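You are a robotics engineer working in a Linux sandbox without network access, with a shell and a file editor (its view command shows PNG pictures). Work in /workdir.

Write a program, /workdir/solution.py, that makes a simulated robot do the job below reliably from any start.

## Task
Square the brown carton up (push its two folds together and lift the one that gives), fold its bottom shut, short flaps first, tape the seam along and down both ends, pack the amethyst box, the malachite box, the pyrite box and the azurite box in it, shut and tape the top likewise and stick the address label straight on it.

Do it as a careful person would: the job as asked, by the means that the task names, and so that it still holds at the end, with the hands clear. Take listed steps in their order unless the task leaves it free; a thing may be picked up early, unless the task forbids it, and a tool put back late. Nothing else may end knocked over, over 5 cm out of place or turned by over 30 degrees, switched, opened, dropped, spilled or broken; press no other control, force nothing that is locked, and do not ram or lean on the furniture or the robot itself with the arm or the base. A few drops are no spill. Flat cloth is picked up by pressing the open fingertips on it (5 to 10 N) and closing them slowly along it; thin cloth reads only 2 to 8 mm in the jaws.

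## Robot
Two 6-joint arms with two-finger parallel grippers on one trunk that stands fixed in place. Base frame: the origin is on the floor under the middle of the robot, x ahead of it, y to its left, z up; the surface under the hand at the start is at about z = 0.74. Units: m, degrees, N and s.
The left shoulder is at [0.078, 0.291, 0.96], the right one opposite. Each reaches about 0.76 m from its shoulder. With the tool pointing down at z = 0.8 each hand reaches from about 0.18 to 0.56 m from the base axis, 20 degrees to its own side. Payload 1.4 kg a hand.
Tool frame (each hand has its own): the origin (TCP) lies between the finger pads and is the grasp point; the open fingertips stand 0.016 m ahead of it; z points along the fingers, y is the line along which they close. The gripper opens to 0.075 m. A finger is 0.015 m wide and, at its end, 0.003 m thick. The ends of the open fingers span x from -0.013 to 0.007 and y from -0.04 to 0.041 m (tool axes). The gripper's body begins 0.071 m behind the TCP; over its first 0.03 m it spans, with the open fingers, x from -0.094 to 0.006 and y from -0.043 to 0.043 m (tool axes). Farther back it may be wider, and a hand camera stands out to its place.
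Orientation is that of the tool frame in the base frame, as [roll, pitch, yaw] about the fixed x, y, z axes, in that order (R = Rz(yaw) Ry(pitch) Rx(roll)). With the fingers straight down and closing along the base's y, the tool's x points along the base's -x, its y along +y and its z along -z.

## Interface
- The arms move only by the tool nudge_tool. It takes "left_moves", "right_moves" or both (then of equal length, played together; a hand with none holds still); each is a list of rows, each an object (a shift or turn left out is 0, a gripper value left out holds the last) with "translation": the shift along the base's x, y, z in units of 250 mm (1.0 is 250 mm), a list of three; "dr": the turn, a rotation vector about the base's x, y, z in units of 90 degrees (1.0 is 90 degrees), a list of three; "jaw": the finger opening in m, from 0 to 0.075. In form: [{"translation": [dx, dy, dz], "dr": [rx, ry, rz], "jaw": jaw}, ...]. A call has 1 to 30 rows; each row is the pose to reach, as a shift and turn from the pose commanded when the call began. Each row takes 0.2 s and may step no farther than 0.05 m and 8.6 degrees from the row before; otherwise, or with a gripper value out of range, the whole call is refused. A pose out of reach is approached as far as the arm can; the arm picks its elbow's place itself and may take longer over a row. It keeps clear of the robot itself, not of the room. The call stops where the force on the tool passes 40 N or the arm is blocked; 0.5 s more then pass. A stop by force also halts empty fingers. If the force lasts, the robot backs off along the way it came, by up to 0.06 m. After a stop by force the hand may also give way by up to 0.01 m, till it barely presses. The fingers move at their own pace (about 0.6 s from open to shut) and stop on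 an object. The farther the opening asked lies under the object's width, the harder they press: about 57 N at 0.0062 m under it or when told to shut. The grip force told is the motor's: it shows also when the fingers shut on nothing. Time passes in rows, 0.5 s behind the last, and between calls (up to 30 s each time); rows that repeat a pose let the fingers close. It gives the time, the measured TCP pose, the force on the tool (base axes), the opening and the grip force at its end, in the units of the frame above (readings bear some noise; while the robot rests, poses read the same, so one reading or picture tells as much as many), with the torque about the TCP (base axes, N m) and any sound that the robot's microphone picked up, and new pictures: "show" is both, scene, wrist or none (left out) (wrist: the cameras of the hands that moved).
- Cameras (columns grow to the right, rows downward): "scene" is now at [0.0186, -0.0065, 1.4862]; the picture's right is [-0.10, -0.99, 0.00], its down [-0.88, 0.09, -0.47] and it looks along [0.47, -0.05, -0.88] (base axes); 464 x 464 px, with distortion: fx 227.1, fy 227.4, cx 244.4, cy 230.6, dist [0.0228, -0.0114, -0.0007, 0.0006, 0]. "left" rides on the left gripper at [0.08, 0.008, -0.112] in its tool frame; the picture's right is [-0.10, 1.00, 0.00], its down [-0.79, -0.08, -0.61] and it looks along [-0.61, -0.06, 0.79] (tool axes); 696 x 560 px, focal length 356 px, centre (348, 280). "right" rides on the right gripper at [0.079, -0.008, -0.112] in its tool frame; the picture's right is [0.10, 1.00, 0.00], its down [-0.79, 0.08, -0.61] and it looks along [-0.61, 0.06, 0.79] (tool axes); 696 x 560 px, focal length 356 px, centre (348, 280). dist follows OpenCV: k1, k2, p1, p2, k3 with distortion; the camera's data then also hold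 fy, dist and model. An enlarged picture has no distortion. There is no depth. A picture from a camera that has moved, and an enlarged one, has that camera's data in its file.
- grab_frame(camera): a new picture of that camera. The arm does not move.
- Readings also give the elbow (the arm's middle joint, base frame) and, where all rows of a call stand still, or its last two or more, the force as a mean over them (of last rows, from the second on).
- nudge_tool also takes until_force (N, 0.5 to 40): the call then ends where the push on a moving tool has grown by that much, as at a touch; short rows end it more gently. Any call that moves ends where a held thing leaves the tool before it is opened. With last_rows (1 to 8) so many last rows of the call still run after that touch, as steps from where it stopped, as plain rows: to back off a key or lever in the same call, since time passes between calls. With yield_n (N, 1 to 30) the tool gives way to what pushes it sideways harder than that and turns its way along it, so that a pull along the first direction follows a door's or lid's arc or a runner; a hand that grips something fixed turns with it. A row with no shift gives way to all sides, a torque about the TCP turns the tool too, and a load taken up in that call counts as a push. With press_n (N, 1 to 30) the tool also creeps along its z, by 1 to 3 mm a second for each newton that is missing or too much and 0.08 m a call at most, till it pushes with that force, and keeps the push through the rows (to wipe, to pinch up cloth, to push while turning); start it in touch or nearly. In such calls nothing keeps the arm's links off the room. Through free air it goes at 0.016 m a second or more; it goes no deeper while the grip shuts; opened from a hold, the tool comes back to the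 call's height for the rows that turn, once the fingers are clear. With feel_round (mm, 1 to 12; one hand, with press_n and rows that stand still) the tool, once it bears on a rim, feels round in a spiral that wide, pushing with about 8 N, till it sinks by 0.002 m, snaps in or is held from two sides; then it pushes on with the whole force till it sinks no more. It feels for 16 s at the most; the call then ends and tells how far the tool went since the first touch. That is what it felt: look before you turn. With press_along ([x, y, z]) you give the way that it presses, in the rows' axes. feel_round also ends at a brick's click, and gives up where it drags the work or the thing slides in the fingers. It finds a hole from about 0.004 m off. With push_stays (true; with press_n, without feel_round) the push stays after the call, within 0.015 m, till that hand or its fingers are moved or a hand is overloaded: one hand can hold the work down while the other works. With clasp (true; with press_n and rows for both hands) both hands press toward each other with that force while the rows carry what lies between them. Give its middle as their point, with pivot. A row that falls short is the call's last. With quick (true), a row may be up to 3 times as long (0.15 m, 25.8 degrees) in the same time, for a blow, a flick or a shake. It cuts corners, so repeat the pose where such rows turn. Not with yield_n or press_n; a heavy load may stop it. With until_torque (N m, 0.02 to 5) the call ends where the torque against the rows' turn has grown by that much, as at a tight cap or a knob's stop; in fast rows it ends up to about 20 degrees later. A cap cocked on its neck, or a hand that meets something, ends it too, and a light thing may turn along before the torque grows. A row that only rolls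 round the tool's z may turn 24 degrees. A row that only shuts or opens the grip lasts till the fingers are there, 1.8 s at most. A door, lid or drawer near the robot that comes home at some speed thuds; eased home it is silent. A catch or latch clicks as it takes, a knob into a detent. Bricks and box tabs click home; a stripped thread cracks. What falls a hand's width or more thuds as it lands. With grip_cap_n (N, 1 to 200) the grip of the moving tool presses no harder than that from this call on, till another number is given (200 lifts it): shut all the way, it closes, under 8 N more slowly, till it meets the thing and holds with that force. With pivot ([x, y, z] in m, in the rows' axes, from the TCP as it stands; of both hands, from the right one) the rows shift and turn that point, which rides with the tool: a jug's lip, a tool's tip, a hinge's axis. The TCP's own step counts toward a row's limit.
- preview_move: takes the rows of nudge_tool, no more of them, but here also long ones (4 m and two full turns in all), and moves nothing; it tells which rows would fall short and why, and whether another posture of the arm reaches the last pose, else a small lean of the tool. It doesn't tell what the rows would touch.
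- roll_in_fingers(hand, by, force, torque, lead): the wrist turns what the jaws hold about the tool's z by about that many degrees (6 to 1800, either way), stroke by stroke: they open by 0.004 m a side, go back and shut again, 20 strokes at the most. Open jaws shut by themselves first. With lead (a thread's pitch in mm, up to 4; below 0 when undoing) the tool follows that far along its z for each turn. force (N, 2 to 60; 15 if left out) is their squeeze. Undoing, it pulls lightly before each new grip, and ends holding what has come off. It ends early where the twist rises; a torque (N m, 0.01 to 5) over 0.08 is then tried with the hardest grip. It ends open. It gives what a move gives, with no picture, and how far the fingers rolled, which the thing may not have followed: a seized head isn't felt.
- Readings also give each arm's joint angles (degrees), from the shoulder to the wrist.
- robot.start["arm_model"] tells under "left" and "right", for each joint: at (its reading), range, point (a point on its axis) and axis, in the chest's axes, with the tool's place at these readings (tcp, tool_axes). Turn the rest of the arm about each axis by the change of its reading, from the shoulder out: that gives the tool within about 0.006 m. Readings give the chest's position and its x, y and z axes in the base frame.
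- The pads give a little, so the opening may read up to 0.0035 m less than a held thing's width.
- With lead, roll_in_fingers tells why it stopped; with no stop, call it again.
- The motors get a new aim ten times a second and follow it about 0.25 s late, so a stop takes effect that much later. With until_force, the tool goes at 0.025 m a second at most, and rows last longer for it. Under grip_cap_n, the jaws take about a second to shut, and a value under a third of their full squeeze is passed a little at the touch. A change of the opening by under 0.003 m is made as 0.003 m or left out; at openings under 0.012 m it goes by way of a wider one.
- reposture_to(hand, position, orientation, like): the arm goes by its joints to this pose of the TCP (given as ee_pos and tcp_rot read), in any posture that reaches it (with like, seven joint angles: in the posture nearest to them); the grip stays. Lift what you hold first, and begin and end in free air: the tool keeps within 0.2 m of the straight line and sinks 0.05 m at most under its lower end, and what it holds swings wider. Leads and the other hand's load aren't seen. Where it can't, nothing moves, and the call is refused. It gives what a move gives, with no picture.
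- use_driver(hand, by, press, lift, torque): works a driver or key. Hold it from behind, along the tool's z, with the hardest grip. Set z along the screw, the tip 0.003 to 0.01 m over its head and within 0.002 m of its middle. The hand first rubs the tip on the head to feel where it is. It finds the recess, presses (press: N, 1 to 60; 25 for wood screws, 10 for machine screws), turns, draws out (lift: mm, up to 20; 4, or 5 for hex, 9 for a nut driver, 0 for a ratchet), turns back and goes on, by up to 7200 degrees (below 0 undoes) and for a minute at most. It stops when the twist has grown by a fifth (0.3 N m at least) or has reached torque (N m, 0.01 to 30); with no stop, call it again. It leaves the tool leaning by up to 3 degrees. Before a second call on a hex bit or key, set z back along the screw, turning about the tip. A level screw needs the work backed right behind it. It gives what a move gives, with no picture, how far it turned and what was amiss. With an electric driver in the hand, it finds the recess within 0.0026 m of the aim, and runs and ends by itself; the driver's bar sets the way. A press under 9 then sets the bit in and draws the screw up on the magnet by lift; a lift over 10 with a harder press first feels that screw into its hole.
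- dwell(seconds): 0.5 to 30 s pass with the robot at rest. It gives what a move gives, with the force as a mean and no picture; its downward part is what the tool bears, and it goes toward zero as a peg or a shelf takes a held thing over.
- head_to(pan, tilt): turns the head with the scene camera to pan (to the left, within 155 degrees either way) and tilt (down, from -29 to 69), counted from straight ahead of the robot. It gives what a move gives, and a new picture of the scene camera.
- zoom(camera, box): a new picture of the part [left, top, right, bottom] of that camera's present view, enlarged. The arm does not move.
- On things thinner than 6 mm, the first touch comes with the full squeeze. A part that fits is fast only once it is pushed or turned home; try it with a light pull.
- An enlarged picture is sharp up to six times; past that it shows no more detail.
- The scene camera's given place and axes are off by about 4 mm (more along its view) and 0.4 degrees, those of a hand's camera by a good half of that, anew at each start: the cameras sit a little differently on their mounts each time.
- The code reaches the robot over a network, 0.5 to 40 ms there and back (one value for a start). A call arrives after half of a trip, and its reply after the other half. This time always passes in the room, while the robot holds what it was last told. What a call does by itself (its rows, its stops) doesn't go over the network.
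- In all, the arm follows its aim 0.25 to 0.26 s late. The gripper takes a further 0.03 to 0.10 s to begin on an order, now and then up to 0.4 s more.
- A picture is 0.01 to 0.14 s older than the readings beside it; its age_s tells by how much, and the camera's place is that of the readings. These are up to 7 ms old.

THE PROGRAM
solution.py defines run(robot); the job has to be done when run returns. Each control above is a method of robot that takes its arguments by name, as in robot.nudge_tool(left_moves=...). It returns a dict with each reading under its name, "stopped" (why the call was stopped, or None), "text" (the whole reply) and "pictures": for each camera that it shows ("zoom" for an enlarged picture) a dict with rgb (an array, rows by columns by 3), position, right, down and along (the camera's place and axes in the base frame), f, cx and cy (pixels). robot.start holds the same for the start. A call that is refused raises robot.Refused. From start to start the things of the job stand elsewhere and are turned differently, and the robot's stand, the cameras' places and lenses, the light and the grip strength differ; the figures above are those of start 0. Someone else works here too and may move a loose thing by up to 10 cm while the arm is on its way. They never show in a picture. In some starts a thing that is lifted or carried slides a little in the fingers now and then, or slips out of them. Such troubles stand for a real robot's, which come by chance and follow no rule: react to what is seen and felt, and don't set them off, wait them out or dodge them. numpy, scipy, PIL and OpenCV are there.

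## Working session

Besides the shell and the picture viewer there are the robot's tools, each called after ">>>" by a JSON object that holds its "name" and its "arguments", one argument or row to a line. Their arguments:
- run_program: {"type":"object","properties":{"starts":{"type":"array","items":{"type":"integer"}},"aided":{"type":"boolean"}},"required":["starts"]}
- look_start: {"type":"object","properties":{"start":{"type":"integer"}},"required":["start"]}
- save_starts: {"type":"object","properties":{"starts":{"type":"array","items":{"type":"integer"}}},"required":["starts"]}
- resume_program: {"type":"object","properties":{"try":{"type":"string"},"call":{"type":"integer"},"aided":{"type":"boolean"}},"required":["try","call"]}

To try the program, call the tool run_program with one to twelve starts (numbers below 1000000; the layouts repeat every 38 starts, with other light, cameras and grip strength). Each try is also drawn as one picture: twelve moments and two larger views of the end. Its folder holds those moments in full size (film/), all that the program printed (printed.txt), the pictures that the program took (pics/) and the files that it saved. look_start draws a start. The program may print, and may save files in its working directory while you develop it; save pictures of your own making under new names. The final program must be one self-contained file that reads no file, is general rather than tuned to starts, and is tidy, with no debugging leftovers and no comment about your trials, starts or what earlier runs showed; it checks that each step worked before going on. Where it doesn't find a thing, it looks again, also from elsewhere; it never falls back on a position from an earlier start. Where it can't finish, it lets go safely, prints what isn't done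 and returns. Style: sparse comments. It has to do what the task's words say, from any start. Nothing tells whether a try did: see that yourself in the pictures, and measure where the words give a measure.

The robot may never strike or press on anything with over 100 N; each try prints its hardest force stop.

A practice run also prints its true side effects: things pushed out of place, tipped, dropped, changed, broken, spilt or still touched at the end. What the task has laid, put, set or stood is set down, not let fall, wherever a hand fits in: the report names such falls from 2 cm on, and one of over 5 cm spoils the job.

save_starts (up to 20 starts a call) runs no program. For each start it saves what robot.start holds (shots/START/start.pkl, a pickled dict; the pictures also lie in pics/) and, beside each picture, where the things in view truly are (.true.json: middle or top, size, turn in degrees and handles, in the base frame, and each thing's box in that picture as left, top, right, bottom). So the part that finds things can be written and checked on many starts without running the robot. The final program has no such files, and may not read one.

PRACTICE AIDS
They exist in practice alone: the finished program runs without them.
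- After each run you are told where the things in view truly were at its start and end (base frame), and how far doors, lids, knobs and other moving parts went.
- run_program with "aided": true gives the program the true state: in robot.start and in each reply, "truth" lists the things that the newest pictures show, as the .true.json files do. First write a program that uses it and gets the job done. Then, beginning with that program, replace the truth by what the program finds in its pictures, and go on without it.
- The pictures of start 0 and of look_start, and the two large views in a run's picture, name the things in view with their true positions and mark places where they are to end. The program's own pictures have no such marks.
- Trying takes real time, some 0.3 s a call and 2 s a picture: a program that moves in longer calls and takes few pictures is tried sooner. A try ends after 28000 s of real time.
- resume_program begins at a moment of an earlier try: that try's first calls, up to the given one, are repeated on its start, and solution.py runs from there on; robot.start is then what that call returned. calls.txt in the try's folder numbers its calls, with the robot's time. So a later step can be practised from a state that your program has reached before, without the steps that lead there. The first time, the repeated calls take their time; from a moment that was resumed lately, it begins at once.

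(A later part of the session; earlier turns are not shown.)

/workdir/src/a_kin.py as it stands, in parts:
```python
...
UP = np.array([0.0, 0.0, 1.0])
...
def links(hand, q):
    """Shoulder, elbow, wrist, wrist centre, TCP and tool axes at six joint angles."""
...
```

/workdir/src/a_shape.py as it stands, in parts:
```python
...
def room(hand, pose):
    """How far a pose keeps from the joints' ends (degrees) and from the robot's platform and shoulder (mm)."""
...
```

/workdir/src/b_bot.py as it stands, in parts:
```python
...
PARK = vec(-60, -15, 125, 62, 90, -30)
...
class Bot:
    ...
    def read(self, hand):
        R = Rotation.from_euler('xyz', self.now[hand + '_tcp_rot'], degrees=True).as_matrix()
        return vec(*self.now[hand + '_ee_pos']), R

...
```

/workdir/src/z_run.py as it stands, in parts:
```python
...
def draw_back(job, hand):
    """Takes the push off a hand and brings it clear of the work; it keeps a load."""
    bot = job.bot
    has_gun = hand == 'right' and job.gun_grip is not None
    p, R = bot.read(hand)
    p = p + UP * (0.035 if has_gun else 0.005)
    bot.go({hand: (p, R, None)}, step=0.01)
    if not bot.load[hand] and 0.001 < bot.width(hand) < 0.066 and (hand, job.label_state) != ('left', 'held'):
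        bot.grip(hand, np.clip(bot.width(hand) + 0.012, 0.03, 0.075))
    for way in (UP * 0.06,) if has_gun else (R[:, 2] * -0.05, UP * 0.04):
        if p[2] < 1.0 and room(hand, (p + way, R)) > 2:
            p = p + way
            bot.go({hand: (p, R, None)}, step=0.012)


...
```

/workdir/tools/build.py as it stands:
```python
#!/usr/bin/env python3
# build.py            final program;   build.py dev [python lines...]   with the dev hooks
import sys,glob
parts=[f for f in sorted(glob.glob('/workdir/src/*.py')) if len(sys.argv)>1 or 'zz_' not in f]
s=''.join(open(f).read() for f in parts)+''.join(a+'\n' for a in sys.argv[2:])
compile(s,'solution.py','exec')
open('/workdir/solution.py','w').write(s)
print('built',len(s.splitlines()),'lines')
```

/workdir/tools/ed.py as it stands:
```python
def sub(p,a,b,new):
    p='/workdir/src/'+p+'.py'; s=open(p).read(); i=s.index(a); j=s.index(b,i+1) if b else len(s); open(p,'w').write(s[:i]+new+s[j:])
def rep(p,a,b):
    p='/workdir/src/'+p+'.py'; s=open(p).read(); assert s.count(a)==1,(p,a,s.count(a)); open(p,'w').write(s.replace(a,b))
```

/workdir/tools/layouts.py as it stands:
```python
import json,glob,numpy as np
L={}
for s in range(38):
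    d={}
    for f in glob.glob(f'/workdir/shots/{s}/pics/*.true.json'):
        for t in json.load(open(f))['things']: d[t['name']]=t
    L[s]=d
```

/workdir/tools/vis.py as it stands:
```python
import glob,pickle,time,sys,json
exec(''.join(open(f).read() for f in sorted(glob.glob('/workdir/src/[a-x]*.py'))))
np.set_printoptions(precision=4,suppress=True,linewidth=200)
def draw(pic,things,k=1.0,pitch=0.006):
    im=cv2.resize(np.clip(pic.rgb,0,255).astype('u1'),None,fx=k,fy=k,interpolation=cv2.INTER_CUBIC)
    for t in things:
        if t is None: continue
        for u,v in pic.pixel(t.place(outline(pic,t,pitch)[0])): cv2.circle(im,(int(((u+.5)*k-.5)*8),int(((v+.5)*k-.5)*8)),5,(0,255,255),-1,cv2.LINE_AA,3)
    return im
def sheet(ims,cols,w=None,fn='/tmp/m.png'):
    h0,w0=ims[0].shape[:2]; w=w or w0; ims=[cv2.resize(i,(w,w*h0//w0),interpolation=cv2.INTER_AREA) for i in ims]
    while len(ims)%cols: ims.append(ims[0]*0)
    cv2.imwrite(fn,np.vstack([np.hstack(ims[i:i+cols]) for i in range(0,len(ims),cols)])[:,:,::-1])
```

```bash
cd /workdir && python3 - <<'E'
exec(open('tools/ed.py').read())
rep('z_run',"""    p, R = bot.read(hand)
    p = p + UP * (0.035""","""    p, R = bot.read(hand)
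    parked = np.linalg.norm(p - links(hand, PARK)[4]) < 0.06
    p = p + UP * (0.035""")
rep('z_run',"if p[2] < 1.0 and room(hand, (p + way, R)) > 2:","if not parked and room(hand, (p + way, R)) > 2:")
E
cat tools/dry.py | head -70; cat tools/jobs.py; time python3 tools/dry.py 34 9
```

```text
# dry.py [starts]: whole job on a perfect robot without pictures; reports poses near the limits and arms that touch things or each other
import sys,glob,pickle,traceback,re as _re,builtins,time
args=sys.argv[1:]; sys.argv=sys.argv[:1]
src=''.join(open(f).read() for f in sorted(glob.glob('/workdir/src/*.py')) if 'zz_' not in f)
src=src.replace('raise Trouble(f\'there is no free','RAISE(f\'there is no free').replace("raise Trouble('the tape gun is out","RAISE('the tape gun is out").replace('raise Trouble(f\'the {name} box cannot','RAISE(f\'the {name} box cannot').replace("raise Trouble('there is no room","RAISE('there is no room")
src=src.replace('raise Trouble(','(').replace("            give_up(","            (").replace("        give_up(","        (").replace('folds.floor = felt','pass')
src=_re.sub(r"\n *print\('   .*","",src).replace("if bot.point('left', GRIP_AT)[2] - seen","if 1 or bot.point('left', GRIP_AT)[2] - seen")
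exec(src); np.set_printoptions(precision=3,suppress=True,linewidth=200)
exec(open('/workdir/tools/jobs.py').read())
def RAISE(s): raise Trouble(s)
def who(): return '<'.join(f.name for f in traceback.extract_stack()[::-1] if f.name[0] not in '<_' and f.name not in ('who','go','play','main','note_bad'))[:44]
BAD={}
def note_bad(kind,v,*more):
    k=kind+' '+who()
    if k not in BAD or v<BAD[k][0]: BAD[k]=(round(float(v)),*more)
TRUE={}
_loaded=loaded
def _play(self,paths,**o):
    n=len(next(iter(paths.values())))
    for h,path in paths.items():
        w=min(path,key=lambda p:room(h,p))
        if room(h,w)<1: note_bad('reach '+h,room(h,w),np.round(joints(h,w[0],w[1])[0]).astype(int).tolist())
    if 'travel' in who():
        for i in range(0,n,2):
            b={h:self.balls(h,paths[h][i] if h in paths else self.aim[h]) for h in HANDS}
            d=(np.linalg.norm(b['left'][0][:,None]-b['right'][0],axis=2)-b['left'][1][:,None]-b['right'][1]).min()
            if d<0.005: note_bad('arms',d*1000)
            for h in paths:
                g=gap(*b[h],JOB.label.blocks()[1:]+[k for t in JOB.boxes.values() for k in t.blocks()])
                if g<-0.001: note_bad('touch '+h,g*1000)
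    for h,path in paths.items():
        self.aim[h]=path[-1][:2]
        for p in path:
            if p[2] is not None: self.now[h+'_width']=p[2]
Bot.play=_play; Bot.read=lambda s,h: s.aim[h] if hasattr(s,'aim') else (links(h,PARK)[4:]); Bot.wait=lambda s,t:None
Job.turn_head=Job.look=Job.look_from=lambda *a:None
def _see(s,*o,**st): s.carton=replace(s.carton,**st); s.others=[]
Job.see_carton=_see; Job.look_round=lambda s:(s.park(),setattr(s,"packed",[n for n in BOXES if n not in s.boxes])); Job.boxes_stay=lambda s:True; Job.find=lambda s,n,f,last,span:last
fit=lambda pic,t,*a:(t,1); fit_rim=fit; shows_box=lies_inside=wall_is_taped=lambda *a:True; flap_stands=lambda *a:False; seam_is_taped=lambda p,c,pl:len(pl)>2
find_roller=lambda pic,P:P; held_label_twist=lambda p,P,y:0; find_label=lambda *a:Label(JOB.carton.centre,-90)
fit_tilted=lambda pic,t,*a:t
find_bias=lambda *a:np.zeros(3)
class P0:
    light=yellow=np.zeros((4,4))
    def shows(s,P,*a): return np.ones(len(P),bool)
    def sample(s,im,P): return np.ones(len(P))
Job.look=lambda *a:P0()
_mg=move_gun
def move_gun(job,there):
    if job.carton.stance=='flat': print('   moves gun first',there)
    _mg(job,there)
EDGE=pickle.load(open('/workdir/tools/edges.pkl','rb'))
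def main(s,seed):
    global JOB
    job=JOB=mkjob(s); r=np.random.default_rng(seed); BAD.clear(); job.table_from=EDGE[s]+r.uniform(-0.012,0.012)
    cam=vec(*r.uniform(-0.012,0.012,2),0)
    for n in job.boxes: job.boxes[n]=replace(job.boxes[n],centre=job.boxes[n].centre-cam)
    job.carton=replace(job.carton,centre=job.carton.centre-cam); job.label=replace(job.label,centre=job.label.centre-cam)
    job.bot.offset={h:cam+vec(*r.uniform(-0.006,0.006,2),0) for h in HANDS}
    G={0:(534,-539,5),1:(516,-538,3),2:(599,-492,11),4:(459,-404,11),5:(515,-501,3),7:(479,-500,35),8:(571,-428,32),10:(564,-498,-14),12:(517,-420,35),14:(514,-523,3),17:(392,-324,4),20:(594,-474,-7),21:(589,-500,7),25:(429,-457,11),33:(520,-447,11),34:(558,-540,8),6:(350,-520,20),9:(430,-580,20),16:(360,-540,0),18:(460,-500,12),19:(450,-550,20),24:(380,-470,-10),27:(470,-440,11),29:(460,-530,18),30:(350,-520,-10),31:(470,-350,20)}
    g=G.get(s) or (1000*(EDGE[s]+r.uniform(0.15,0.33)),1000*min(r.uniform(-0.56,-0.33),job.carton.centre[1]-0.27),r.uniform(-20,35))
    job.gun=job.gun_home=Gun(vec(g[0],g[1],0)/1000,g[2]); job.label_side=-1 if job.carton.turned else 1
    job.spot=work_spot(job); t=time.time(); head=f'{s} gun {np.round(g)} edge {EDGE[s]} spot {np.round(job.spot[:2],2)}'
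    for what,step in STEPS[2:]:
        try: step(job)
        except Trouble as e: print(head,'TROUBLE',what,e); break
    print(head,f'{time.time()-t:.0f}s',*[f'\n     {k} {v}' for k,v in BAD.items()],flush=True)
for s in map(int,args or range(38)): main(s%38,s)
# exec after vis.py: mkjob(s) = offline Job of a layout (from the saved starts)
import os
exec(open('/workdir/tools/layouts.py').read())
class FakeRobot:
    def __init__(s,st): s.start=st
GUNS=pickle.load(open('/workdir/tools/guns.pkl','rb')) if os.path.exists('/workdir/tools/guns.pkl') else {}
def mkjob(s):
    st=pickle.load(open(f'/workdir/shots/{s}/start.pkl','rb')); job=Job(FakeRobot(st)); d=L[s]
    job.boxes={n:Box(level(d[n+' box']['centre']),wrap(d[n+' box']['yaw'],180)) for n in BOXES}
    t=d['address label']; job.label=Label(level(t['centre']),t['yaw']+90)
    w=d['brown carton back wall']; B=vec(*w['pivot']); u=unit(level(vec(*w['centre'])-B))
    turned=bool(u[1]<0); job.carton=Carton(level(B+u*0.175),yaw_of(u*(-1 if turned else 1))-90,'flat',turned)
    if s in GUNS: job.gun=job.gun_home=Gun(*GUNS[s])
    job.table_from = min(c[0] - np.abs(R[0]) @ half for c, half, R in job.blocks(job.label))
    if job.gun: job.spot=work_spot(job)
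    return job
34 gun [ 558 -540    8] edge 0.35 spot [ 0.43 -0.06] 35s
9 gun [ 430 -580   20] edge 0.2 spot [ 0.35 -0.13] 23s 
     reach left lay_label<stick_label (0, [70, 27, 127, -27, 98, -84])
real	0m59.195s
user	0m59.296s
sys	0m0.048s
```

```bash
cd /workdir && python3 tools/build.py dev "LAST=99"
```

```text
built 2604 lines
```

>>> {"name": "run_program", "arguments": {
  "starts": [44,47,49,53,55,56,60,62,64,65,68,72],
  "aided": true
}}

```text
start 44: the program ran to its end; ended at 1928 s after 1073 calls; force stops 0; side effects: none; picture: runs/109_start44/film.png
truly, at the start (base frame, m): brown carton middle [0.313, -0.12, 0.742], turned -81.0 degrees; amethyst box middle [0.19, 0.047, 0.757], turned -79.0 degrees; brown carton inside top [0.272, -0.126, 0.813], turned -81.0 degrees; malachite box middle [0.204, 0.197, 0.757], turned 155.0 degrees; pyrite box middle [0.31, 0.086, 0.757], turned 56.0 degrees; azurite box middle [0.32, 0.24, 0.757], turned 73.0 degrees; address label middle [0.469, 0.095, 0.815], turned -102.0 degrees; brown carton left wall middle [0.308, -0.085, 0.748], turned to 2.0 degrees (shut 90.0, open 0.0); brown carton left top flap middle [0.387, -0.073, 0.748], turned to 0.0 degrees (shut 90.0, open 0.0); brown carton left bottom flap middle [0.229, -0.097, 0.748], turned to 0.0 degrees (shut 90.0, open 0.0); brown carton front top flap middle [0.396, -0.107, 0.742], turned to 0.0 degrees (shut 90.0, open 0.0); brown carton front bottom flap middle [0.23, -0.132, 0.742], turned to 0.0 degrees (shut 90.0, open 0.0); brown carton back wall middle [0.334, -0.258, 0.751], turned to 178.0 degrees (shut 90.0, open 0.0); brown carton back top flap middle [0.417, -0.246, 0.751], turned to 0.0 degrees (shut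 90.0, open 0.0); brown carton back bottom flap middle [0.251, -0.271, 0.751], turned to 0.0 degrees (shut 90.0, open 0.0); label feeder middle [0.494, 0.089, 0.777], turned -102.0 degrees
truly, at the end (base frame, m): address label middle [0.391, -0.102, 0.84], turned -180.0 degrees; brown carton right wall middle [0.366, -0.213, 0.79], turned to 89.2 degrees (shut 90.0, open 0.0); brown carton right top flap middle [0.366, -0.179, 0.823], turned to 107.7 degrees (shut 90.0, open 0.0); red tape gun middle [0.467, -0.498, 0.769], turned -9.0 degrees; brown carton back top flap middle [0.331, -0.106, 0.837], turned to 91.3 degrees (shut 90.0, open 0.0); brown carton back wall middle [0.295, -0.106, 0.79], turned to 90.8 degrees (shut 90.0, open 0.0)
truly, parts that move: brown carton left wall turns from 90 (shut) to 0 (open) degrees: 2 at the start, 2 to 135 on the way, 89.2 at the end; brown carton left top flap turns from 90 (shut) to 0 (open) degrees: 0 at the start, 0 to 166.5 on the way, 105.4 at the end; brown carton left bottom flap turns from 90 (shut) to 0 (open) degrees: 0 at the start, 0 to 167.4 on the way, 89.7 at the end; brown carton front top flap turns from 90 (shut) to 0 (open) degrees: 0 at the start, -0.7 to 91.3 on the way, 91.2 at the end; brown carton front bottom flap turns from 90 (shut) to 0 (open) degrees: 0 at the start, 0 to 91 on the way, 90 at the end; brown carton back wall turns from 90 (shut) to 0 (open) degrees: 178 at the start, 45 to 178 on the way, 90.8 at the end; brown carton back top flap turns from 90 (shut) to 0 (open) degrees: 0 at the start, -13.5 to 91.6 on the way, 91.3 at the end; brown carton back bottom flap turns from 90 (shut) to 0 (open) degrees: 0 at the start, -11.7 to 90.9 on the way, 90 at the end

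start 47: the program ran to its end; ended at 1746 s after 975 calls; force stops 0; side effects: none; picture: runs/109_start47/film.png
truly, at the start (base frame, m): brown carton middle [0.4, -0.234, 0.742], turned -93.0 degrees; amethyst box middle [0.285, 0.056, 0.757], turned 49.0 degrees; brown carton inside top [0.358, -0.231, 0.813], turned -93.0 degrees; malachite box middle [0.301, 0.181, 0.757], turned -31.0 degrees; pyrite box middle [0.397, 0.067, 0.757], turned 170.0 degrees; azurite box middle [0.424, 0.197, 0.757], turned 70.0 degrees; address label middle [0.524, 0.018, 0.815], turned -78.0 degrees; brown carton left bottom flap middle [0.322, -0.194, 0.748], turned to 0.0 degrees (shut 90.0, open 0.0); brown carton front bottom flap middle [0.316, -0.229, 0.742], turned to 0.0 degrees (shut 90.0, open 0.0); brown carton left wall middle [0.402, -0.199, 0.748], turned to 2.0 degrees (shut 90.0, open 0.0); brown carton left top flap middle [0.482, -0.203, 0.748], turned to 0.0 degrees (shut 90.0, open 0.0); brown carton front top flap middle [0.484, -0.238, 0.742], turned to 0.0 degrees (shut 90.0, open 0.0); brown carton back bottom flap middle [0.309, -0.369, 0.751], turned to 0.0 degrees (shut 90.0, open 0.0); brown carton back wall middle [0.393, -0.373, 0.751], turned to 178.0 degrees (shut 90.0, open 0.0); label feeder middle [0.549, 0.023, 0.777], turned -78.0 degrees; brown carton back top flap middle [0.476, -0.378, 0.751], turned to 0.0 degrees (shut 90.0, open 0.0)
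truly, at the end (base frame, m): brown carton middle [0.386, -0.192, 0.79], turned -61.0 degrees; address label middle [0.347, -0.218, 0.839], turned -151.0 degrees; brown carton back wall middle [0.261, -0.263, 0.79], turned to 91.1 degrees (shut 90.0, open 0.0); brown carton back top flap middle [0.293, -0.246, 0.838], turned to 90.8 degrees (shut 90.0, open 0.0); brown carton right top flap middle [0.358, -0.291, 0.828], turned to 100.0 degrees (shut 90.0, open 0.0); brown carton right wall middle [0.375, -0.321, 0.79], turned to 88.9 degrees (shut 90.0, open 0.0); brown carton back bottom flap middle [0.293, -0.246, 0.742], turned to 90.0 degrees (shut 90.0, open 0.0); brown carton front top flap middle [0.355, -0.209, 0.837], turned to 91.0 degrees (shut 90.0, open 0.0); brown carton left top flap middle [0.29, -0.164, 0.827], turned to 101.8 degrees (shut 90.0, open 0.0); red tape gun middle [0.459, -0.564, 0.769], turned 35.0 degrees; brown carton left wall middle [0.272, -0.134, 0.79], turned to 88.9 degrees (shut 90.0, open 0.0)
truly, parts that move: brown carton left bottom flap turns from 90 (shut) to 0 (open) degrees: 0 at the start, 0 to 165.4 on the way, 89.7 at the end; brown carton front bottom flap turns from 90 (shut) to 0 (open) degrees: 0 at the start, 0 to 90.8 on the way, 90 at the end; brown carton left wall turns from 90 (shut) to 0 (open) degrees: 2 at the start, 2 to 135 on the way, 88.9 at the end; brown carton left top flap turns from 90 (shut) to 0 (open) degrees: 0 at the start, 0 to 164.9 on the way, 101.8 at the end; brown carton front top flap turns from 90 (shut) to 0 (open) degrees: 0 at the start, -0.4 to 91 on the way, 91 at the end; brown carton back bottom flap turns from 90 (shut) to 0 (open) degrees: 0 at the start, -10.9 to 90.9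 on the way, 90 at the end; brown carton back wall turns from 90 (shut) to 0 (open) degrees: 178 at the start, 45 to 178 on the way, 91.1 at the end; brown carton back top flap turns from 90 (shut) to 0 (open) degrees: 0 at the start, -10.6 to 90.9 on the way, 90.8 at the end

start 49: the program ran to its end; ended at 1379 s after 738 calls; force stops 0; side effects: none; picture: runs/109_start49/film.png
truly, at the start (base frame, m): brown carton middle [0.38, -0.185, 0.742], turned -90.0 degrees; amethyst box middle [0.249, 0.028, 0.757], turned -111.0 degrees; brown carton inside top [0.337, -0.185, 0.813], turned -90.0 degrees; malachite box middle [0.266, 0.142, 0.757], turned 55.0 degrees; pyrite box middle [0.377, 0.022, 0.757], turned -93.0 degrees; azurite box middle [0.407, 0.113, 0.757], turned -47.0 degrees; address label middle [0.51, 0.07, 0.815], turned -90.0 degrees; brown carton left wall middle [0.38, -0.15, 0.748], turned to 2.0 degrees (shut 90.0, open 0.0); brown carton left bottom flap middle [0.3, -0.15, 0.748], turned to 0.0 degrees (shut 90.0, open 0.0); brown carton front bottom flap middle [0.296, -0.185, 0.742], turned to 0.0 degrees (shut 90.0, open 0.0); brown carton left top flap middle [0.459, -0.15, 0.748], turned to 0.0 degrees (shut 90.0, open 0.0); brown carton front top flap middle [0.463, -0.185, 0.742], turned to 0.0 degrees (shut 90.0, open 0.0); brown carton back wall middle [0.38, -0.325, 0.751], turned to 178.0 degrees (shut 90.0, open 0.0); brown carton back bottom flap middle [0.296, -0.325, 0.751], turned to 0.0 degrees (shut 90.0, open 0.0); brown carton back top flap middle [0.463, -0.325, 0.751], turned to 0.0 degrees (shut 90.0, open 0.0); label feeder middle [0.536, 0.07, 0.777], turned -90.0 degrees
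truly, at the end (base frame, m): address label middle [0.388, -0.171, 0.84], turned -164.0 degrees; brown carton back wall middle [0.292, -0.195, 0.79], turned to 90.5 degrees (shut 90.0, open 0.0); brown carton right top flap middle [0.381, -0.243, 0.827], turned to 102.0 degrees (shut 90.0, open 0.0); brown carton right wall middle [0.391, -0.276, 0.79], turned to 89.5 degrees (shut 90.0, open 0.0); red tape gun middle [0.421, -0.548, 0.769], turned 10.0 degrees; brown carton back top flap middle [0.326, -0.185, 0.837], turned to 91.1 degrees (shut 90.0, open 0.0); brown carton front top flap middle [0.395, -0.163, 0.837], turned to 91.1 degrees (shut 90.0, open 0.0); brown carton left top flap middle [0.34, -0.105, 0.826], turned to 102.5 degrees (shut 90.0, open 0.0)
truly, parts that move: brown carton left wall turns from 90 (shut) to 0 (open) degrees: 2 at the start, 2 to 135 on the way, 89.5 at the end; brown carton left bottom flap turns from 90 (shut) to 0 (open) degrees: 0 at the start, 0 to 165.6 on the way, 89.7 at the end; brown carton front bottom flap turns from 90 (shut) to 0 (open) degrees: 0 at the start, 0 to 91.1 on the way, 90 at the end; brown carton left top flap turns from 90 (shut) to 0 (open) degrees: 0 at the start, 0 to 164.7 on the way, 102.5 at the end; brown carton front top flap turns from 90 (shut) to 0 (open) degrees: 0 at the start, -0.1 to 91.2 on the way, 91.1 at the end; brown carton back wall turns from 90 (shut) to 0 (open) degrees: 178 at the start, 45 to 178 on the way, 90.5 at the end; brown carton back bottom flap turns from 90 (shut) to 0 (open) degrees: 0 at the start, -11.5 to 91.2 on the way, 90 at the end; brown carton back top flap turns from 90 (shut) to 0 (open) degrees: 0 at the start, -11.4 to 91.2 on the way, 91.1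 at the end

start 53: the program ran to its end; ended at 1312 s after 691 calls; force stops 0; side effects: none; picture: runs/109_start53/film.png
truly, at the start (base frame, m): brown carton middle [0.442, -0.148, 0.742], turned -100.0 degrees; amethyst box middle [0.335, 0.022, 0.757], turned -85.0 degrees; brown carton inside top [0.4, -0.14, 0.813], turned -100.0 degrees; malachite box middle [0.368, 0.12, 0.757], turned -17.0 degrees; pyrite box middle [0.48, 0.015, 0.757], turned -81.0 degrees; azurite box middle [0.4, 0.223, 0.757], turned -121.0 degrees; address label middle [0.56, 0.07, 0.815], turned -90.0 degrees; brown carton left bottom flap middle [0.369, -0.099, 0.748], turned to 0.0 degrees (shut 90.0, open 0.0); brown carton front bottom flap middle [0.359, -0.133, 0.742], turned to 0.0 degrees (shut 90.0, open 0.0); brown carton left wall middle [0.448, -0.113, 0.748], turned to 2.0 degrees (shut 90.0, open 0.0); brown carton back bottom flap middle [0.334, -0.27, 0.751], turned to 0.0 degrees (shut 90.0, open 0.0); brown carton back wall middle [0.416, -0.286, 0.751], turned to 178.0 degrees (shut 90.0, open 0.0); brown carton left top flap middle [0.527, -0.128, 0.748], turned to 0.0 degrees (shut 90.0, open 0.0); brown carton front top flap middle [0.524, -0.163, 0.742], turned to 0.0 degrees (shut 90.0, open 0.0); brown carton back top flap middle [0.499, -0.301, 0.751], turned to 0.0 degrees (shut 90.0, open 0.0); label feeder middle [0.586, 0.07, 0.777], turned -90.0 degrees
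truly, at the end (base frame, m): brown carton middle [0.429, -0.15, 0.79], turned -70.0 degrees; address label middle [0.379, -0.169, 0.839], turned -160.0 degrees; brown carton back wall middle [0.294, -0.198, 0.79], turned to 89.9 degrees (shut 90.0, open 0.0); brown carton right top flap middle [0.386, -0.242, 0.828], turned to 100.5 degrees (shut 90.0, open 0.0); brown carton right wall middle [0.397, -0.275, 0.79], turned to 90.1 degrees (shut 90.0, open 0.0); brown carton back top flap middle [0.327, -0.186, 0.837], turned to 91.0 degrees (shut 90.0, open 0.0); red tape gun middle [0.48, -0.55, 0.769], turned 11.0 degrees; brown carton front top flap middle [0.396, -0.162, 0.837], turned to 91.0 degrees (shut 90.0, open 0.0); brown carton left top flap middle [0.337, -0.107, 0.827], turned to 100.8 degrees (shut 90.0, open 0.0)
truly, parts that move: brown carton left bottom flap turns from 90 (shut) to 0 (open) degrees: 0 at the start, 0 to 166.7 on the way, 89.7 at the end; brown carton front bottom flap turns from 90 (shut) to 0 (open) degrees: 0 at the start, -1.2 to 91.1 on the way, 90 at the end; brown carton left wall turns from 90 (shut) to 0 (open) degrees: 2 at the start, 2 to 135 on the way, 90.1 at the end; brown carton back bottom flap turns from 90 (shut) to 0 (open) degrees: 0 at the start, -9.5 to 91.1 on the way, 90 at the end; brown carton back wall turns from 90 (shut) to 0 (open) degrees: 178 at the start, 45 to 178 on the way, 89.9 at the end; brown carton left top flap turns from 90 (shut) to 0 (open) degrees: 0 at the start, 0 to 164 on the way, 100.8 at the end; brown carton front top flap turns from 90 (shut) to 0 (open) degrees: 0 at the start, -0.3 to 91.1 on the way, 91 at the end; brown carton back top flap turns from 90 (shut) to 0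 (open) degrees: 0 at the start, -16.1 to 91.2 on the way, 91 at the end

start 55: the program ran to its end; ended at 1300 s after 726 calls; force stops 0; side effects: none; picture: runs/109_start55/film.png
truly, at the start (base frame, m): brown carton middle [0.288, 0.007, 0.742], turned -67.0 degrees; amethyst box middle [0.247, 0.242, 0.757], turned 76.0 degrees; brown carton inside top [0.249, -0.01, 0.813], turned -67.0 degrees; malachite box middle [0.347, 0.206, 0.757], turned 162.0 degrees; pyrite box middle [0.402, 0.34, 0.757], turned -166.0 degrees; azurite box middle [0.299, 0.334, 0.757], turned -10.0 degrees; address label middle [0.437, 0.221, 0.815], turned -90.0 degrees; brown carton left wall middle [0.274, 0.039, 0.748], turned to 2.0 degrees (shut 90.0, open 0.0); brown carton left bottom flap middle [0.2, 0.007, 0.748], turned to 0.0 degrees (shut 90.0, open 0.0); brown carton left top flap middle [0.347, 0.071, 0.748], turned to 0.0 degrees (shut 90.0, open 0.0); brown carton front bottom flap middle [0.211, -0.026, 0.742], turned to 0.0 degrees (shut 90.0, open 0.0); brown carton front top flap middle [0.365, 0.04, 0.742], turned to 0.0 degrees (shut 90.0, open 0.0); brown carton back wall middle [0.344, -0.121, 0.751], turned to 178.0 degrees (shut 90.0, open 0.0); brown carton back bottom flap middle [0.267, -0.155, 0.751], turned to 0.0 degrees (shut 90.0, open 0.0); brown carton back top flap middle [0.42, -0.088, 0.751], turned to 0.0 degrees (shut 90.0, open 0.0); label feeder middle [0.463, 0.221, 0.777], turned -90.0 degrees
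truly, at the end (base frame, m): brown carton middle [0.432, -0.037, 0.79], turned -62.0 degrees; address label middle [0.373, -0.052, 0.84], turned -152.0 degrees; red tape gun middle [0.389, -0.327, 0.769], turned 5.0 degrees; brown carton back wall middle [0.305, -0.104, 0.79], turned to 89.7 degrees (shut 90.0, open 0.0); brown carton right wall middle [0.419, -0.165, 0.79], turned to 90.3 degrees (shut 90.0, open 0.0); brown carton right top flap middle [0.403, -0.133, 0.828], turned to 99.2 degrees (shut 90.0, open 0.0); brown carton back top flap middle [0.336, -0.087, 0.838], turned to 90.8 degrees (shut 90.0, open 0.0)
truly, parts that move: brown carton left wall turns from 90 (shut) to 0 (open) degrees: 2 at the start, 2 to 135 on the way, 90.3 at the end; brown carton left bottom flap turns from 90 (shut) to 0 (open) degrees: 0 at the start, 0 to 162.7 on the way, 89.7 at the end; brown carton left top flap turns from 90 (shut) to 0 (open) degrees: 0 at the start, 0 to 160.9 on the way, 97.7 at the end; brown carton front bottom flap turns from 90 (shut) to 0 (open) degrees: 0 at the start, 0 to 91 on the way, 90 at the end; brown carton front top flap turns from 90 (shut) to 0 (open) degrees: 0 at the start, -0.4 to 91 on the way, 90.9 at the end; brown carton back wall turns from 90 (shut) to 0 (open) degrees: 178 at the start, 45 to 178 on the way, 89.7 at the end; brown carton back bottom flap turns from 90 (shut) to 0 (open) degrees: 0 at the start, -3.2 to 90.6 on the way, 90 at the end; brown carton back top flap turns from 90 (shut) to 0 (open) degrees: 0 at the start, -7.9 to 90.9 on the way, 90.8 at the end

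start 56: the program ran to its end; ended at 1292 s after 694 calls; force stops 0; side effects: none; picture: runs/109_start56/film.png
truly, at the start (base frame, m): brown carton middle [0.43, -0.135, 0.742], turned -90.0 degrees; amethyst box middle [0.468, 0.256, 0.757], turned 0.0 degrees; brown carton inside top [0.387, -0.135, 0.813], turned -90.0 degrees; malachite box middle [0.389, 0.128, 0.757], turned 64.0 degrees; pyrite box middle [0.597, -0.036, 0.757], turned -70.0 degrees; azurite box middle [0.346, 0.264, 0.757], turned -10.0 degrees; address label middle [0.56, 0.12, 0.815], turned -90.0 degrees; brown carton left bottom flap middle [0.35, -0.1, 0.748], turned to 0.0 degrees (shut 90.0, open 0.0); brown carton front bottom flap middle [0.346, -0.135, 0.742], turned to 0.0 degrees (shut 90.0, open 0.0); brown carton left wall middle [0.43, -0.1, 0.748], turned to 2.0 degrees (shut 90.0, open 0.0); brown carton back bottom flap middle [0.346, -0.275, 0.751], turned to 0.0 degrees (shut 90.0, open 0.0); brown carton back wall middle [0.43, -0.275, 0.751], turned to 178.0 degrees (shut 90.0, open 0.0); brown carton left top flap middle [0.509, -0.1, 0.748], turned to 0.0 degrees (shut 90.0, open 0.0); brown carton front top flap middle [0.513, -0.135, 0.742], turned to 0.0 degrees (shut 90.0, open 0.0); brown carton back top flap middle [0.513, -0.275, 0.751], turned to 0.0 degrees (shut 90.0, open 0.0); label feeder middle [0.586, 0.12, 0.777], turned -90.0 degrees
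truly, at the end (base frame, m): brown carton middle [0.421, -0.097, 0.79], turned -74.0 degrees; address label middle [0.383, -0.122, 0.84], turned -160.0 degrees; brown carton right wall middle [0.382, -0.221, 0.79], turned to 89.2 degrees (shut 90.0, open 0.0); brown carton right top flap middle [0.372, -0.187, 0.826], turned to 102.7 degrees (shut 90.0, open 0.0); brown carton back wall middle [0.283, -0.139, 0.79], turned to 90.8 degrees (shut 90.0, open 0.0); brown carton back top flap middle [0.318, -0.129, 0.837], turned to 91.1 degrees (shut 90.0, open 0.0); red tape gun middle [0.489, -0.504, 0.769], turned 9.0 degrees
truly, parts that move: brown carton left bottom flap turns from 90 (shut) to 0 (open) degrees: 0 at the start, 0 to 166.5 on the way, 89.7 at the end; brown carton front bottom flap turns from 90 (shut) to 0 (open) degrees: 0 at the start, 0 to 91 on the way, 90 at the end; brown carton left wall turns from 90 (shut) to 0 (open) degrees: 2 at the start, 2 to 135 on the way, 89.2 at the end; brown carton back bottom flap turns from 90 (shut) to 0 (open) degrees: 0 at the start, -12.8 to 91.3 on the way, 90 at the end; brown carton back wall turns from 90 (shut) to 0 (open) degrees: 178 at the start, 45 to 178 on the way, 90.8 at the end; brown carton left top flap turns from 90 (shut) to 0 (open) degrees: 0 at the start, 0 to 164.4 on the way, 104.1 at the end; brown carton front top flap turns from 90 (shut) to 0 (open) degrees: 0 at the start, -0.5 to 91.2 on the way, 91.1 at the end; brown carton back top flap turns from 90 (shut) to 0 (open) degrees: 0 at the start, -4.5 to 91.3 on the way, 91.1 at the end

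start 60: the program ran to its end; ended at 1285 s after 682 calls; force stops 0; side effects: none; picture: runs/109_start60/film.png
truly, at the start (base frame, m): brown carton middle [0.446, -0.1, 0.742], turned -74.0 degrees; amethyst box middle [0.438, 0.069, 0.757], turned -77.0 degrees; brown carton inside top [0.406, -0.112, 0.813], turned -74.0 degrees; malachite box middle [0.414, 0.169, 0.757], turned -134.0 degrees; pyrite box middle [0.667, -0.058, 0.757], turned -108.0 degrees; azurite box middle [0.501, 0.22, 0.757], turned -78.0 degrees; address label middle [0.605, 0.157, 0.815], turned -119.0 degrees; brown carton right bottom flap middle [0.417, -0.29, 0.744], turned to -0.0 degrees (shut 90.0, open 0.0); brown carton back bottom flap middle [0.403, -0.258, 0.751], turned to 0.0 degrees (shut 90.0, open 0.0); brown carton back wall middle [0.484, -0.235, 0.751], turned to 178.0 degrees (shut 90.0, open 0.0); brown carton front bottom flap middle [0.366, -0.123, 0.742], turned to 0.0 degrees (shut 90.0, open 0.0)
truly, at the end (base frame, m): address label middle [0.405, -0.112, 0.84], turned -179.0 degrees; brown carton right top flap middle [0.387, -0.182, 0.827], turned to 101.2 degrees (shut 90.0, open 0.0); brown carton back wall middle [0.313, -0.109, 0.79], turned to 87.9 degrees (shut 90.0, open 0.0); brown carton back top flap middle [0.348, -0.108, 0.838], turned to 90.6 degrees (shut 90.0, open 0.0)
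truly, parts that move: brown carton right bottom flap turns from 90 (shut) to 0 (open) degrees: -0 at the start, -0 to 163.5 on the way, 89.7 at the end; brown carton back bottom flap turns from 90 (shut) to 0 (open) degrees: 0 at the start, -8.6 to 90.7 on the way, 90 at the end; brown carton back wall turns from 90 (shut) to 0 (open) degrees: 178 at the start, 45 to 178 on the way, 87.9 at the end; brown carton front bottom flap turns from 90 (shut) to 0 (open) degrees: 0 at the start, 0 to 90.7 on the way, 90 at the end; brown carton left bottom flap turns from 90 (shut) to 0 (open) degrees: 0 at the start, 0 to 167.4 on the way, 89.7 at the end; brown carton left wall turns from 90 (shut) to 0 (open) degrees: 2 at the start, 2 to 135 on the way, 92.1 at the end; brown carton left top flap turns from 90 (shut) to 0 (open) degrees: 0 at the start, 0 to 163.4 on the way, 99.2 at the end; brown carton front top flap turns from 90 (shut) to 0 (open) degrees: 0 at the start, -0.4 to 90.8 on the way, 90.7 at the end

start 62: the program ran to its end; ended at 280 s after 154 calls; force stops 0; side effects: none; picture: runs/109_start62/film.png
truly, at the start (base frame, m): brown carton middle [0.407, -0.127, 0.742], turned -84.0 degrees; amethyst box middle [0.248, 0.316, 0.757], turned -72.0 degrees; brown carton inside top [0.366, -0.131, 0.813], turned -84.0 degrees; malachite box middle [0.256, 0.211, 0.757], turned 106.0 degrees; pyrite box middle [0.358, 0.107, 0.757], turned 151.0 degrees; azurite box middle [0.251, 0.088, 0.757], turned 54.0 degrees; address label middle [0.516, 0.072, 0.815], turned -72.0 degrees; brown carton left bottom flap middle [0.324, -0.1, 0.748], turned to 0.0 degrees (shut 90.0, open 0.0); brown carton front bottom flap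 middle [0.324, -0.136, 0.742], turned to 0.0 degrees (shut 90.0, open 0.0); brown carton left wall middle [0.404, -0.092, 0.748], turned to 2.0 degrees (shut 90.0, open 0.0); brown carton left top flap middle [0.483, -0.083, 0.748], turned to 0.0 degrees (shut 90.0, open 0.0); brown carton back bottom flap middle [0.339, -0.275, 0.751], turned to 0.0 degrees (shut 90.0, open 0.0); brown carton front top flap middle [0.491, -0.117, 0.742], turned to 0.0 degrees (shut 90.0, open 0.0); brown carton back wall middle [0.423, -0.266, 0.751], turned to 178.0 degrees (shut 90.0, open 0.0); brown carton back top flap middle [0.506, -0.257, 0.751], turned to 0.0 degrees (shut 90.0, open 0.0); label feeder middle [0.54, 0.08, 0.777], turned -72.0 degrees
truly, at the end (base frame, m): brown carton middle [0.36, 0.044, 0.742], turned 178.0 degrees; amethyst box middle [0.248, 0.316, 0.757], turned -72.0 degrees; brown carton inside top [0.361, 0.086, 0.813], turned 178.0 degrees; malachite box middle [0.256, 0.211, 0.757], turned 106.0 degrees; pyrite box middle [0.477, 0.213, 0.757], turned 178.0 degrees; azurite box middle [0.362, 0.214, 0.757], turned -2.0 degrees; address label middle [0.521, 0.072, 0.829], turned -72.0 degrees; red tape gun middle [0.366, -0.514, 0.769], turned 45.0 degrees; brown carton right bottom flap middle [0.248, 0.128, 0.813], turned to -0.0 degrees (shut 90.0, open 0.0); brown carton back bottom flap middle [0.348, 0.129, 0.885], turned to -0.9 degrees (shut 90.0, open 0.0); brown carton front bottom flap middle [0.362, 0.128, 0.742], turned to 1.2 degrees (shut 90.0, open 0.0)
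truly, parts that move: brown carton left bottom flap turns from 90 (shut) to 0 (open) degrees: 0 at the start, 0 to 0 on the way, 0 at the end; brown carton front bottom flap turns from 90 (shut) to 0 (open) degrees: 0 at the start, 0 to 1.2 on the way, 1.2 at the end; brown carton left wall turns from 90 (shut) to 0 (open) degrees: 2 at the start, 2 to 135 on the way, 82.1 at the end; brown carton left top flap turns from 90 (shut) to 0 (open) degrees: 0 at the start, -0.4 to 2.7 on the way, -0.3 at the end; brown carton back bottom flap turns from 90 (shut) to 0 (open) degrees: 0 at the start, -0.9 to 3.2 on the way, -0.9 at the end; brown carton front top flap turns from 90 (shut) to 0 (open) degrees: 0 at the start, 0 to 0 on the way, 0 at the end; brown carton back wall turns from 90 (shut) to 0 (open) degrees: 178 at the start, 45 to 178 on the way, 97.9 at the end; brown carton back top flap turns from 90 (shut) to 0 (open) degrees: 0 at the start, 0 to 0 on the way, 0 at the end

start 64: the program ran to its end; ended at 1138 s after 653 calls; force stops 0; side effects: none; picture: runs/109_start64/film.png
truly, at the start (base frame, m): brown carton middle [0.464, -0.06, 0.742], turned -118.0 degrees; amethyst box middle [0.31, 0.19, 0.757], turned 86.0 degrees; brown carton inside top [0.427, -0.041, 0.813], turned -118.0 degrees; malachite box middle [0.365, 0.311, 0.757], turned -3.0 degrees; pyrite box middle [0.436, 0.116, 0.757], turned -78.0 degrees; azurite box middle [0.462, 0.255, 0.757], turned -83.0 degrees; address label middle [0.606, 0.158, 0.815], turned -82.0 degrees; brown carton back bottom flap middle [0.325, -0.145, 0.751], turned to 0.0 degrees (shut 90.0, open 0.0); brown carton front bottom flap middle [0.39, -0.021, 0.742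], turned to 0.0 degrees (shut 90.0, open 0.0); brown carton left bottom flap middle [0.41, 0.008, 0.748], turned to 0.0 degrees (shut 90.0, open 0.0); brown carton back wall middle [0.399, -0.184, 0.751], turned to 178.0 degrees (shut 90.0, open 0.0); brown carton left wall middle [0.48, -0.029, 0.748], turned to 2.0 degrees (shut 90.0, open 0.0); brown carton back top flap middle [0.473, -0.223, 0.751], turned to 0.0 degrees (shut 90.0, open 0.0); brown carton front top flap middle [0.538, -0.099, 0.742], turned to 0.0 degrees (shut 90.0, open 0.0); brown carton left top flap middle [0.551, -0.066, 0.748], turned to 0.0 degrees (shut 90.0, open 0.0); label feeder middle [0.632, 0.162, 0.777], turned -82.0 degrees
truly, at the end (base frame, m): brown carton middle [0.292, -0.069, 0.79], turned 99.0 degrees; amethyst box middle [0.394, -0.014, 0.764], turned -172.0 degrees; brown carton inside top [0.363, -0.059, 0.748], turned 99.0 degrees; malachite box middle [0.329, -0.083, 0.763], turned 9.0 degrees; pyrite box middle [0.4, -0.064, 0.76], turned -170.0 degrees; azurite box middle [0.32, -0.035, 0.763], turned 9.0 degrees; address label middle [0.606, 0.158, 0.815], turned -82.0 degrees; red tape gun middle [0.436, -0.488, 0.769], turned 42.0 degrees; brown carton left wall middle [0.379, -0.164, 0.79], turned to 89.4 degrees (shut 90.0, open 0.0)
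truly, parts that move: brown carton back bottom flap turns from 90 (shut) to 0 (open) degrees: 0 at the start, -6.7 to 90 on the way, 89.9 at the end; brown carton front bottom flap turns from 90 (shut) to 0 (open) degrees: 0 at the start, 0 to 90.7 on the way, 89.9 at the end; brown carton left bottom flap turns from 90 (shut) to 0 (open) degrees: 0 at the start, 0 to 160.7 on the way, 89.7 at the end; brown carton back wall turns from 90 (shut) to 0 (open) degrees: 178 at the start, 45 to 178 on the way, 90.6 at the end; brown carton left wall turns from 90 (shut) to 0 (open) degrees: 2 at the start, 2 to 135 on the way, 89.4 at the end; brown carton back top flap turns from 90 (shut) to 0 (open) degrees: 0 at the start, -2.7 to 88.9 on the way, 88.8 at the end; brown carton front top flap turns from 90 (shut) to 0 (open) degrees: 0 at the start, -1.7 to 90.8 on the way, 90.6 at the end; brown carton left top flap turns from 90 (shut) to 0 (open) degrees: 0 at the start, 0 to 161.2 on the way, 97.7 at the end

start 65: the program ran to its end; ended at 1226 s after 677 calls; force stops 0; side effects: none; picture: runs/109_start65/film.png
truly, at the start (base frame, m): brown carton middle [0.43, -0.085, 0.742], turned -90.0 degrees; amethyst box middle [0.287, 0.134, 0.757], turned -54.0 degrees; brown carton inside top [0.387, -0.085, 0.813], turned -90.0 degrees; malachite box middle [0.615, 0.052, 0.757], turned -106.0 degrees; pyrite box middle [0.299, 0.28, 0.757], turned -34.0 degrees; azurite box middle [0.47, 0.208, 0.757], turned 158.0 degrees; address label middle [0.56, 0.17, 0.815], turned -90.0 degrees; brown carton left bottom flap middle [0.35, -0.05, 0.748], turned to 0.0 degrees (shut 90.0, open 0.0); brown carton front bottom flap middle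 [0.346, -0.085, 0.742], turned to 0.0 degrees (shut 90.0, open 0.0); brown carton left wall middle [0.43, -0.05, 0.748], turned to 2.0 degrees (shut 90.0, open 0.0); brown carton back bottom flap middle [0.346, -0.225, 0.751], turned to 0.0 degrees (shut 90.0, open 0.0); brown carton back wall middle [0.43, -0.225, 0.751], turned to 178.0 degrees (shut 90.0, open 0.0); label feeder middle [0.586, 0.17, 0.777], turned -90.0 degrees; brown carton left top flap middle [0.509, -0.05, 0.748], turned to 0.0 degrees (shut 90.0, open 0.0); brown carton front top flap middle [0.513, -0.085, 0.742], turned to 0.0 degrees (shut 90.0, open 0.0); brown carton back top flap middle [0.513, -0.225, 0.751], turned to 0.0 degrees (shut 90.0, open 0.0)
truly, at the end (base frame, m): address label middle [0.384, -0.054, 0.841], turned -180.0 degrees; red tape gun middle [0.466, -0.456, 0.769], turned 10.0 degrees; brown carton right top flap middle [0.367, -0.124, 0.828], turned to 99.2 degrees (shut 90.0, open 0.0)
truly, parts that move: brown carton left bottom flap turns from 90 (shut) to 0 (open) degrees: 0 at the start, 0 to 164.7 on the way, 89.7 at the end; brown carton front bottom flap turns from 90 (shut) to 0 (open) degrees: 0 at the start, -1.5 to 91.1 on the way, 90 at the end; brown carton left wall turns from 90 (shut) to 0 (open) degrees: 2 at the start, 2 to 135 on the way, 88.6 at the end; brown carton back bottom flap turns from 90 (shut) to 0 (open) degrees: 0 at the start, -7.6 to 90.3 on the way, 90 at the end; brown carton back wall turns from 90 (shut) to 0 (open) degrees: 178 at the start, 45 to 178 on the way, 91.4 at the end; brown carton left top flap turns from 90 (shut) to 0 (open) degrees: 0 at the start, 0 to 163.3 on the way, 102 at the end; brown carton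 front top flap turns from 90 (shut) to 0 (open) degrees: 0 at the start, -1 to 91.1 on the way, 90.9 at the end; brown carton back top flap turns from 90 (shut) to 0 (open) degrees: 0 at the start, -9.8 to 90.6 on the way, 90.6 at the end

start 68: the program ran to its end; ended at 1466 s after 800 calls; force stops 0; side effects: none; picture: runs/109_start68/film.png
truly, at the start (base frame, m): brown carton middle [0.286, -0.11, 0.742], turned -68.0 degrees; amethyst box middle [0.215, 0.168, 0.757], turned 61.0 degrees; brown carton inside top [0.247, -0.126, 0.813], turned -68.0 degrees; malachite box middle [0.259, 0.252, 0.757], turned -5.0 degrees; pyrite box middle [0.528, -0.053, 0.757], turned 135.0 degrees; azurite box middle [0.323, 0.119, 0.757], turned 24.0 degrees; address label middle [0.414, 0.124, 0.815], turned -91.0 degrees; label feeder middle [0.44, 0.124, 0.777], turned -91.0 degrees; brown carton left wall middle [0.273, -0.078, 0.748], turned to 2.0 degrees (shut 90.0, open 0.0); brown carton left top flap middle [0.347, -0.048, 0.748], turned to 0.0 degrees (shut 90.0, open 0.0); brown carton front top flap middle [0.364, -0.079, 0.742], turned to 0.0 degrees (shut 90.0, open 0.0); brown carton back wall middle [0.338, -0.24, 0.751], turned to 178.0 degrees (shut 90.0, open 0.0); brown carton left bottom flap middle [0.198, -0.108, 0.748], turned to 0.0 degrees (shut 90.0, open 0.0); brown carton front bottom flap middle [0.208, -0.142, 0.742], turned to 0.0 degrees (shut 90.0, open 0.0); brown carton back top flap middle [0.416, -0.209, 0.751], turned to 0.0 degrees (shut 90.0, open 0.0); brown carton back bottom flap middle [0.26, -0.271, 0.751], turned to 0.0 degrees (shut 90.0, open 0.0)
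truly, at the end (base frame, m): brown carton middle [0.406, -0.053, 0.79], turned -62.0 degrees; address label middle [0.357, -0.079, 0.84], turned -151.0 degrees; red tape gun middle [0.411, -0.491, 0.769], turned -6.0 degrees; brown carton back wall middle [0.281, -0.125, 0.79], turned to 92.2 degrees (shut 90.0, open 0.0); brown carton right wall middle [0.393, -0.184, 0.79], turned to 87.8 degrees (shut 90.0, open 0.0); brown carton back top flap middle [0.313, -0.108, 0.838], turned to 90.5 degrees (shut 90.0, open 0.0)
truly, parts that move: brown carton left wall turns from 90 (shut) to 0 (open) degrees: 2 at the start, 2 to 135 on the way, 87.8 at the end; brown carton left top flap turns from 90 (shut) to 0 (open) degrees: 0 at the start, 0 to 164.8 on the way, 100.9 at the end; brown carton front top flap turns from 90 (shut) to 0 (open) degrees: 0 at the start, -2.9 to 90.7 on the way, 90.7 at the end; brown carton back wall turns from 90 (shut) to 0 (open) degrees: 178 at the start, 45 to 178 on the way, 92.2 at the end; brown carton left bottom flap turns from 90 (shut) to 0 (open) degrees: 0 at the start, 0 to 163.3 on the way, 89.7 at the end; brown carton front bottom flap turns from 90 (shut) to 0 (open) degrees: 0 at the start, 0 to 90.6 on the way, 90 at the end; brown carton back top flap turns from 90 (shut) to 0 (open) degrees: 0 at the start, -4.3 to 90.6 on the way, 90.5 at the end; brown carton back bottom flap turns from 90 (shut) to 0 (open) degrees: 0 at the start, -5.2 to 90.7 on the way, 90 at the end

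start 72: the program ran to its end; ended at 653 s after 337 calls; force stops 0; side effects: none; picture: runs/109_start72/film.png
truly, at the start (base frame, m): brown carton middle [0.456, -0.227, 0.742], turned -76.0 degrees; amethyst box middle [0.484, 0.016, 0.757], turned -49.0 degrees; brown carton inside top [0.415, -0.237, 0.813], turned -76.0 degrees; malachite box middle [0.4, 0.151, 0.757], turned 49.0 degrees; pyrite box middle [0.494, 0.102, 0.757], turned 165.0 degrees; azurite box middle [0.497, 0.212, 0.757], turned 86.0 degrees; address label middle [0.656, -0.002, 0.815], turned -96.0 degrees; brown carton left bottom flap middle [0.37, -0.213, 0.748], turned to 0.0 degrees (shut 90.0, open 0.0); brown carton left wall middle [0.447, -0.193, 0.748], turned to 2.0 degrees (shut 90.0, open 0.0); brown carton front bottom flap middle [0.375, -0.248, 0.742], turned to 0.0 degrees (shut 90.0, open 0.0); brown carton left top flap middle [0.525, -0.173, 0.748], turned to 0.0 degrees (shut 90.0, open 0.0); brown carton front top flap middle [0.537, -0.206, 0.742], turned to 0.0 degrees (shut 90.0, open 0.0); brown carton back bottom flap middle [0.41, -0.383, 0.751], turned to 0.0 degrees (shut 90.0, open 0.0); brown carton back wall middle [0.491, -0.363, 0.751], turned to 178.0 degrees (shut 90.0, open 0.0); brown carton back top flap middle [0.572, -0.342, 0.751], turned to 0.0 degrees (shut 90.0, open 0.0); label feeder middle [0.681, -0.005, 0.777], turned -96.0 degrees
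truly, at the end (base frame, m): brown carton middle [0.544, -0.226, 0.05], turned 42.0 degrees; amethyst box middle [0.478, 0.111, 0.757], turned 3.0 degrees; malachite box middle [0.4, 0.151, 0.757], turned 49.0 degrees; pyrite box middle [0.412, 0.302, 0.757], turned -178.0 degrees; azurite box middle [0.497, 0.212, 0.757], turned 86.0 degrees; address label middle [0.656, -0.002, 0.815], turned -96.0 degrees; red tape gun middle [0.532, -0.499, 0.769], turned 44.0 degrees
truly, parts that move: brown carton left bottom flap turns from 90 (shut) to 0 (open) degrees: 0 at the start, 0 to 166 on the way, 101.2 at the end; brown carton left wall turns from 90 (shut) to 0 (open) degrees: 2 at the start, 2 to 135 on the way, 89.9 at the end; brown carton front bottom flap turns from 90 (shut) to 0 (open) degrees: 0 at the start, 0 to 90.5 on the way, 90.4 at the end; brown carton left top flap turns from 90 (shut) to 0 (open) degrees: 0 at the start, 0 to 0 on the way, 0 at the end; brown carton front top flap turns from 90 (shut) to 0 (open) degrees: 0 at the start, -0.5 to 3.7 on the way, 1.5 at the end; brown carton back bottom flap turns from 90 (shut) to 0 (open) degrees: 0 at the start, -3.7 to 91.3 on the way, 91.1 at the end; brown carton back wall turns from 90 (shut) to 0 (open) degrees: 178 at the start, 45 to 178 on the way, 90.1 at the end; brown carton back top flap turns from 90 (shut) to 0 (open) degrees: 0 at the start, -2.9 to 2.4 on the way, -0.6 at the end
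```

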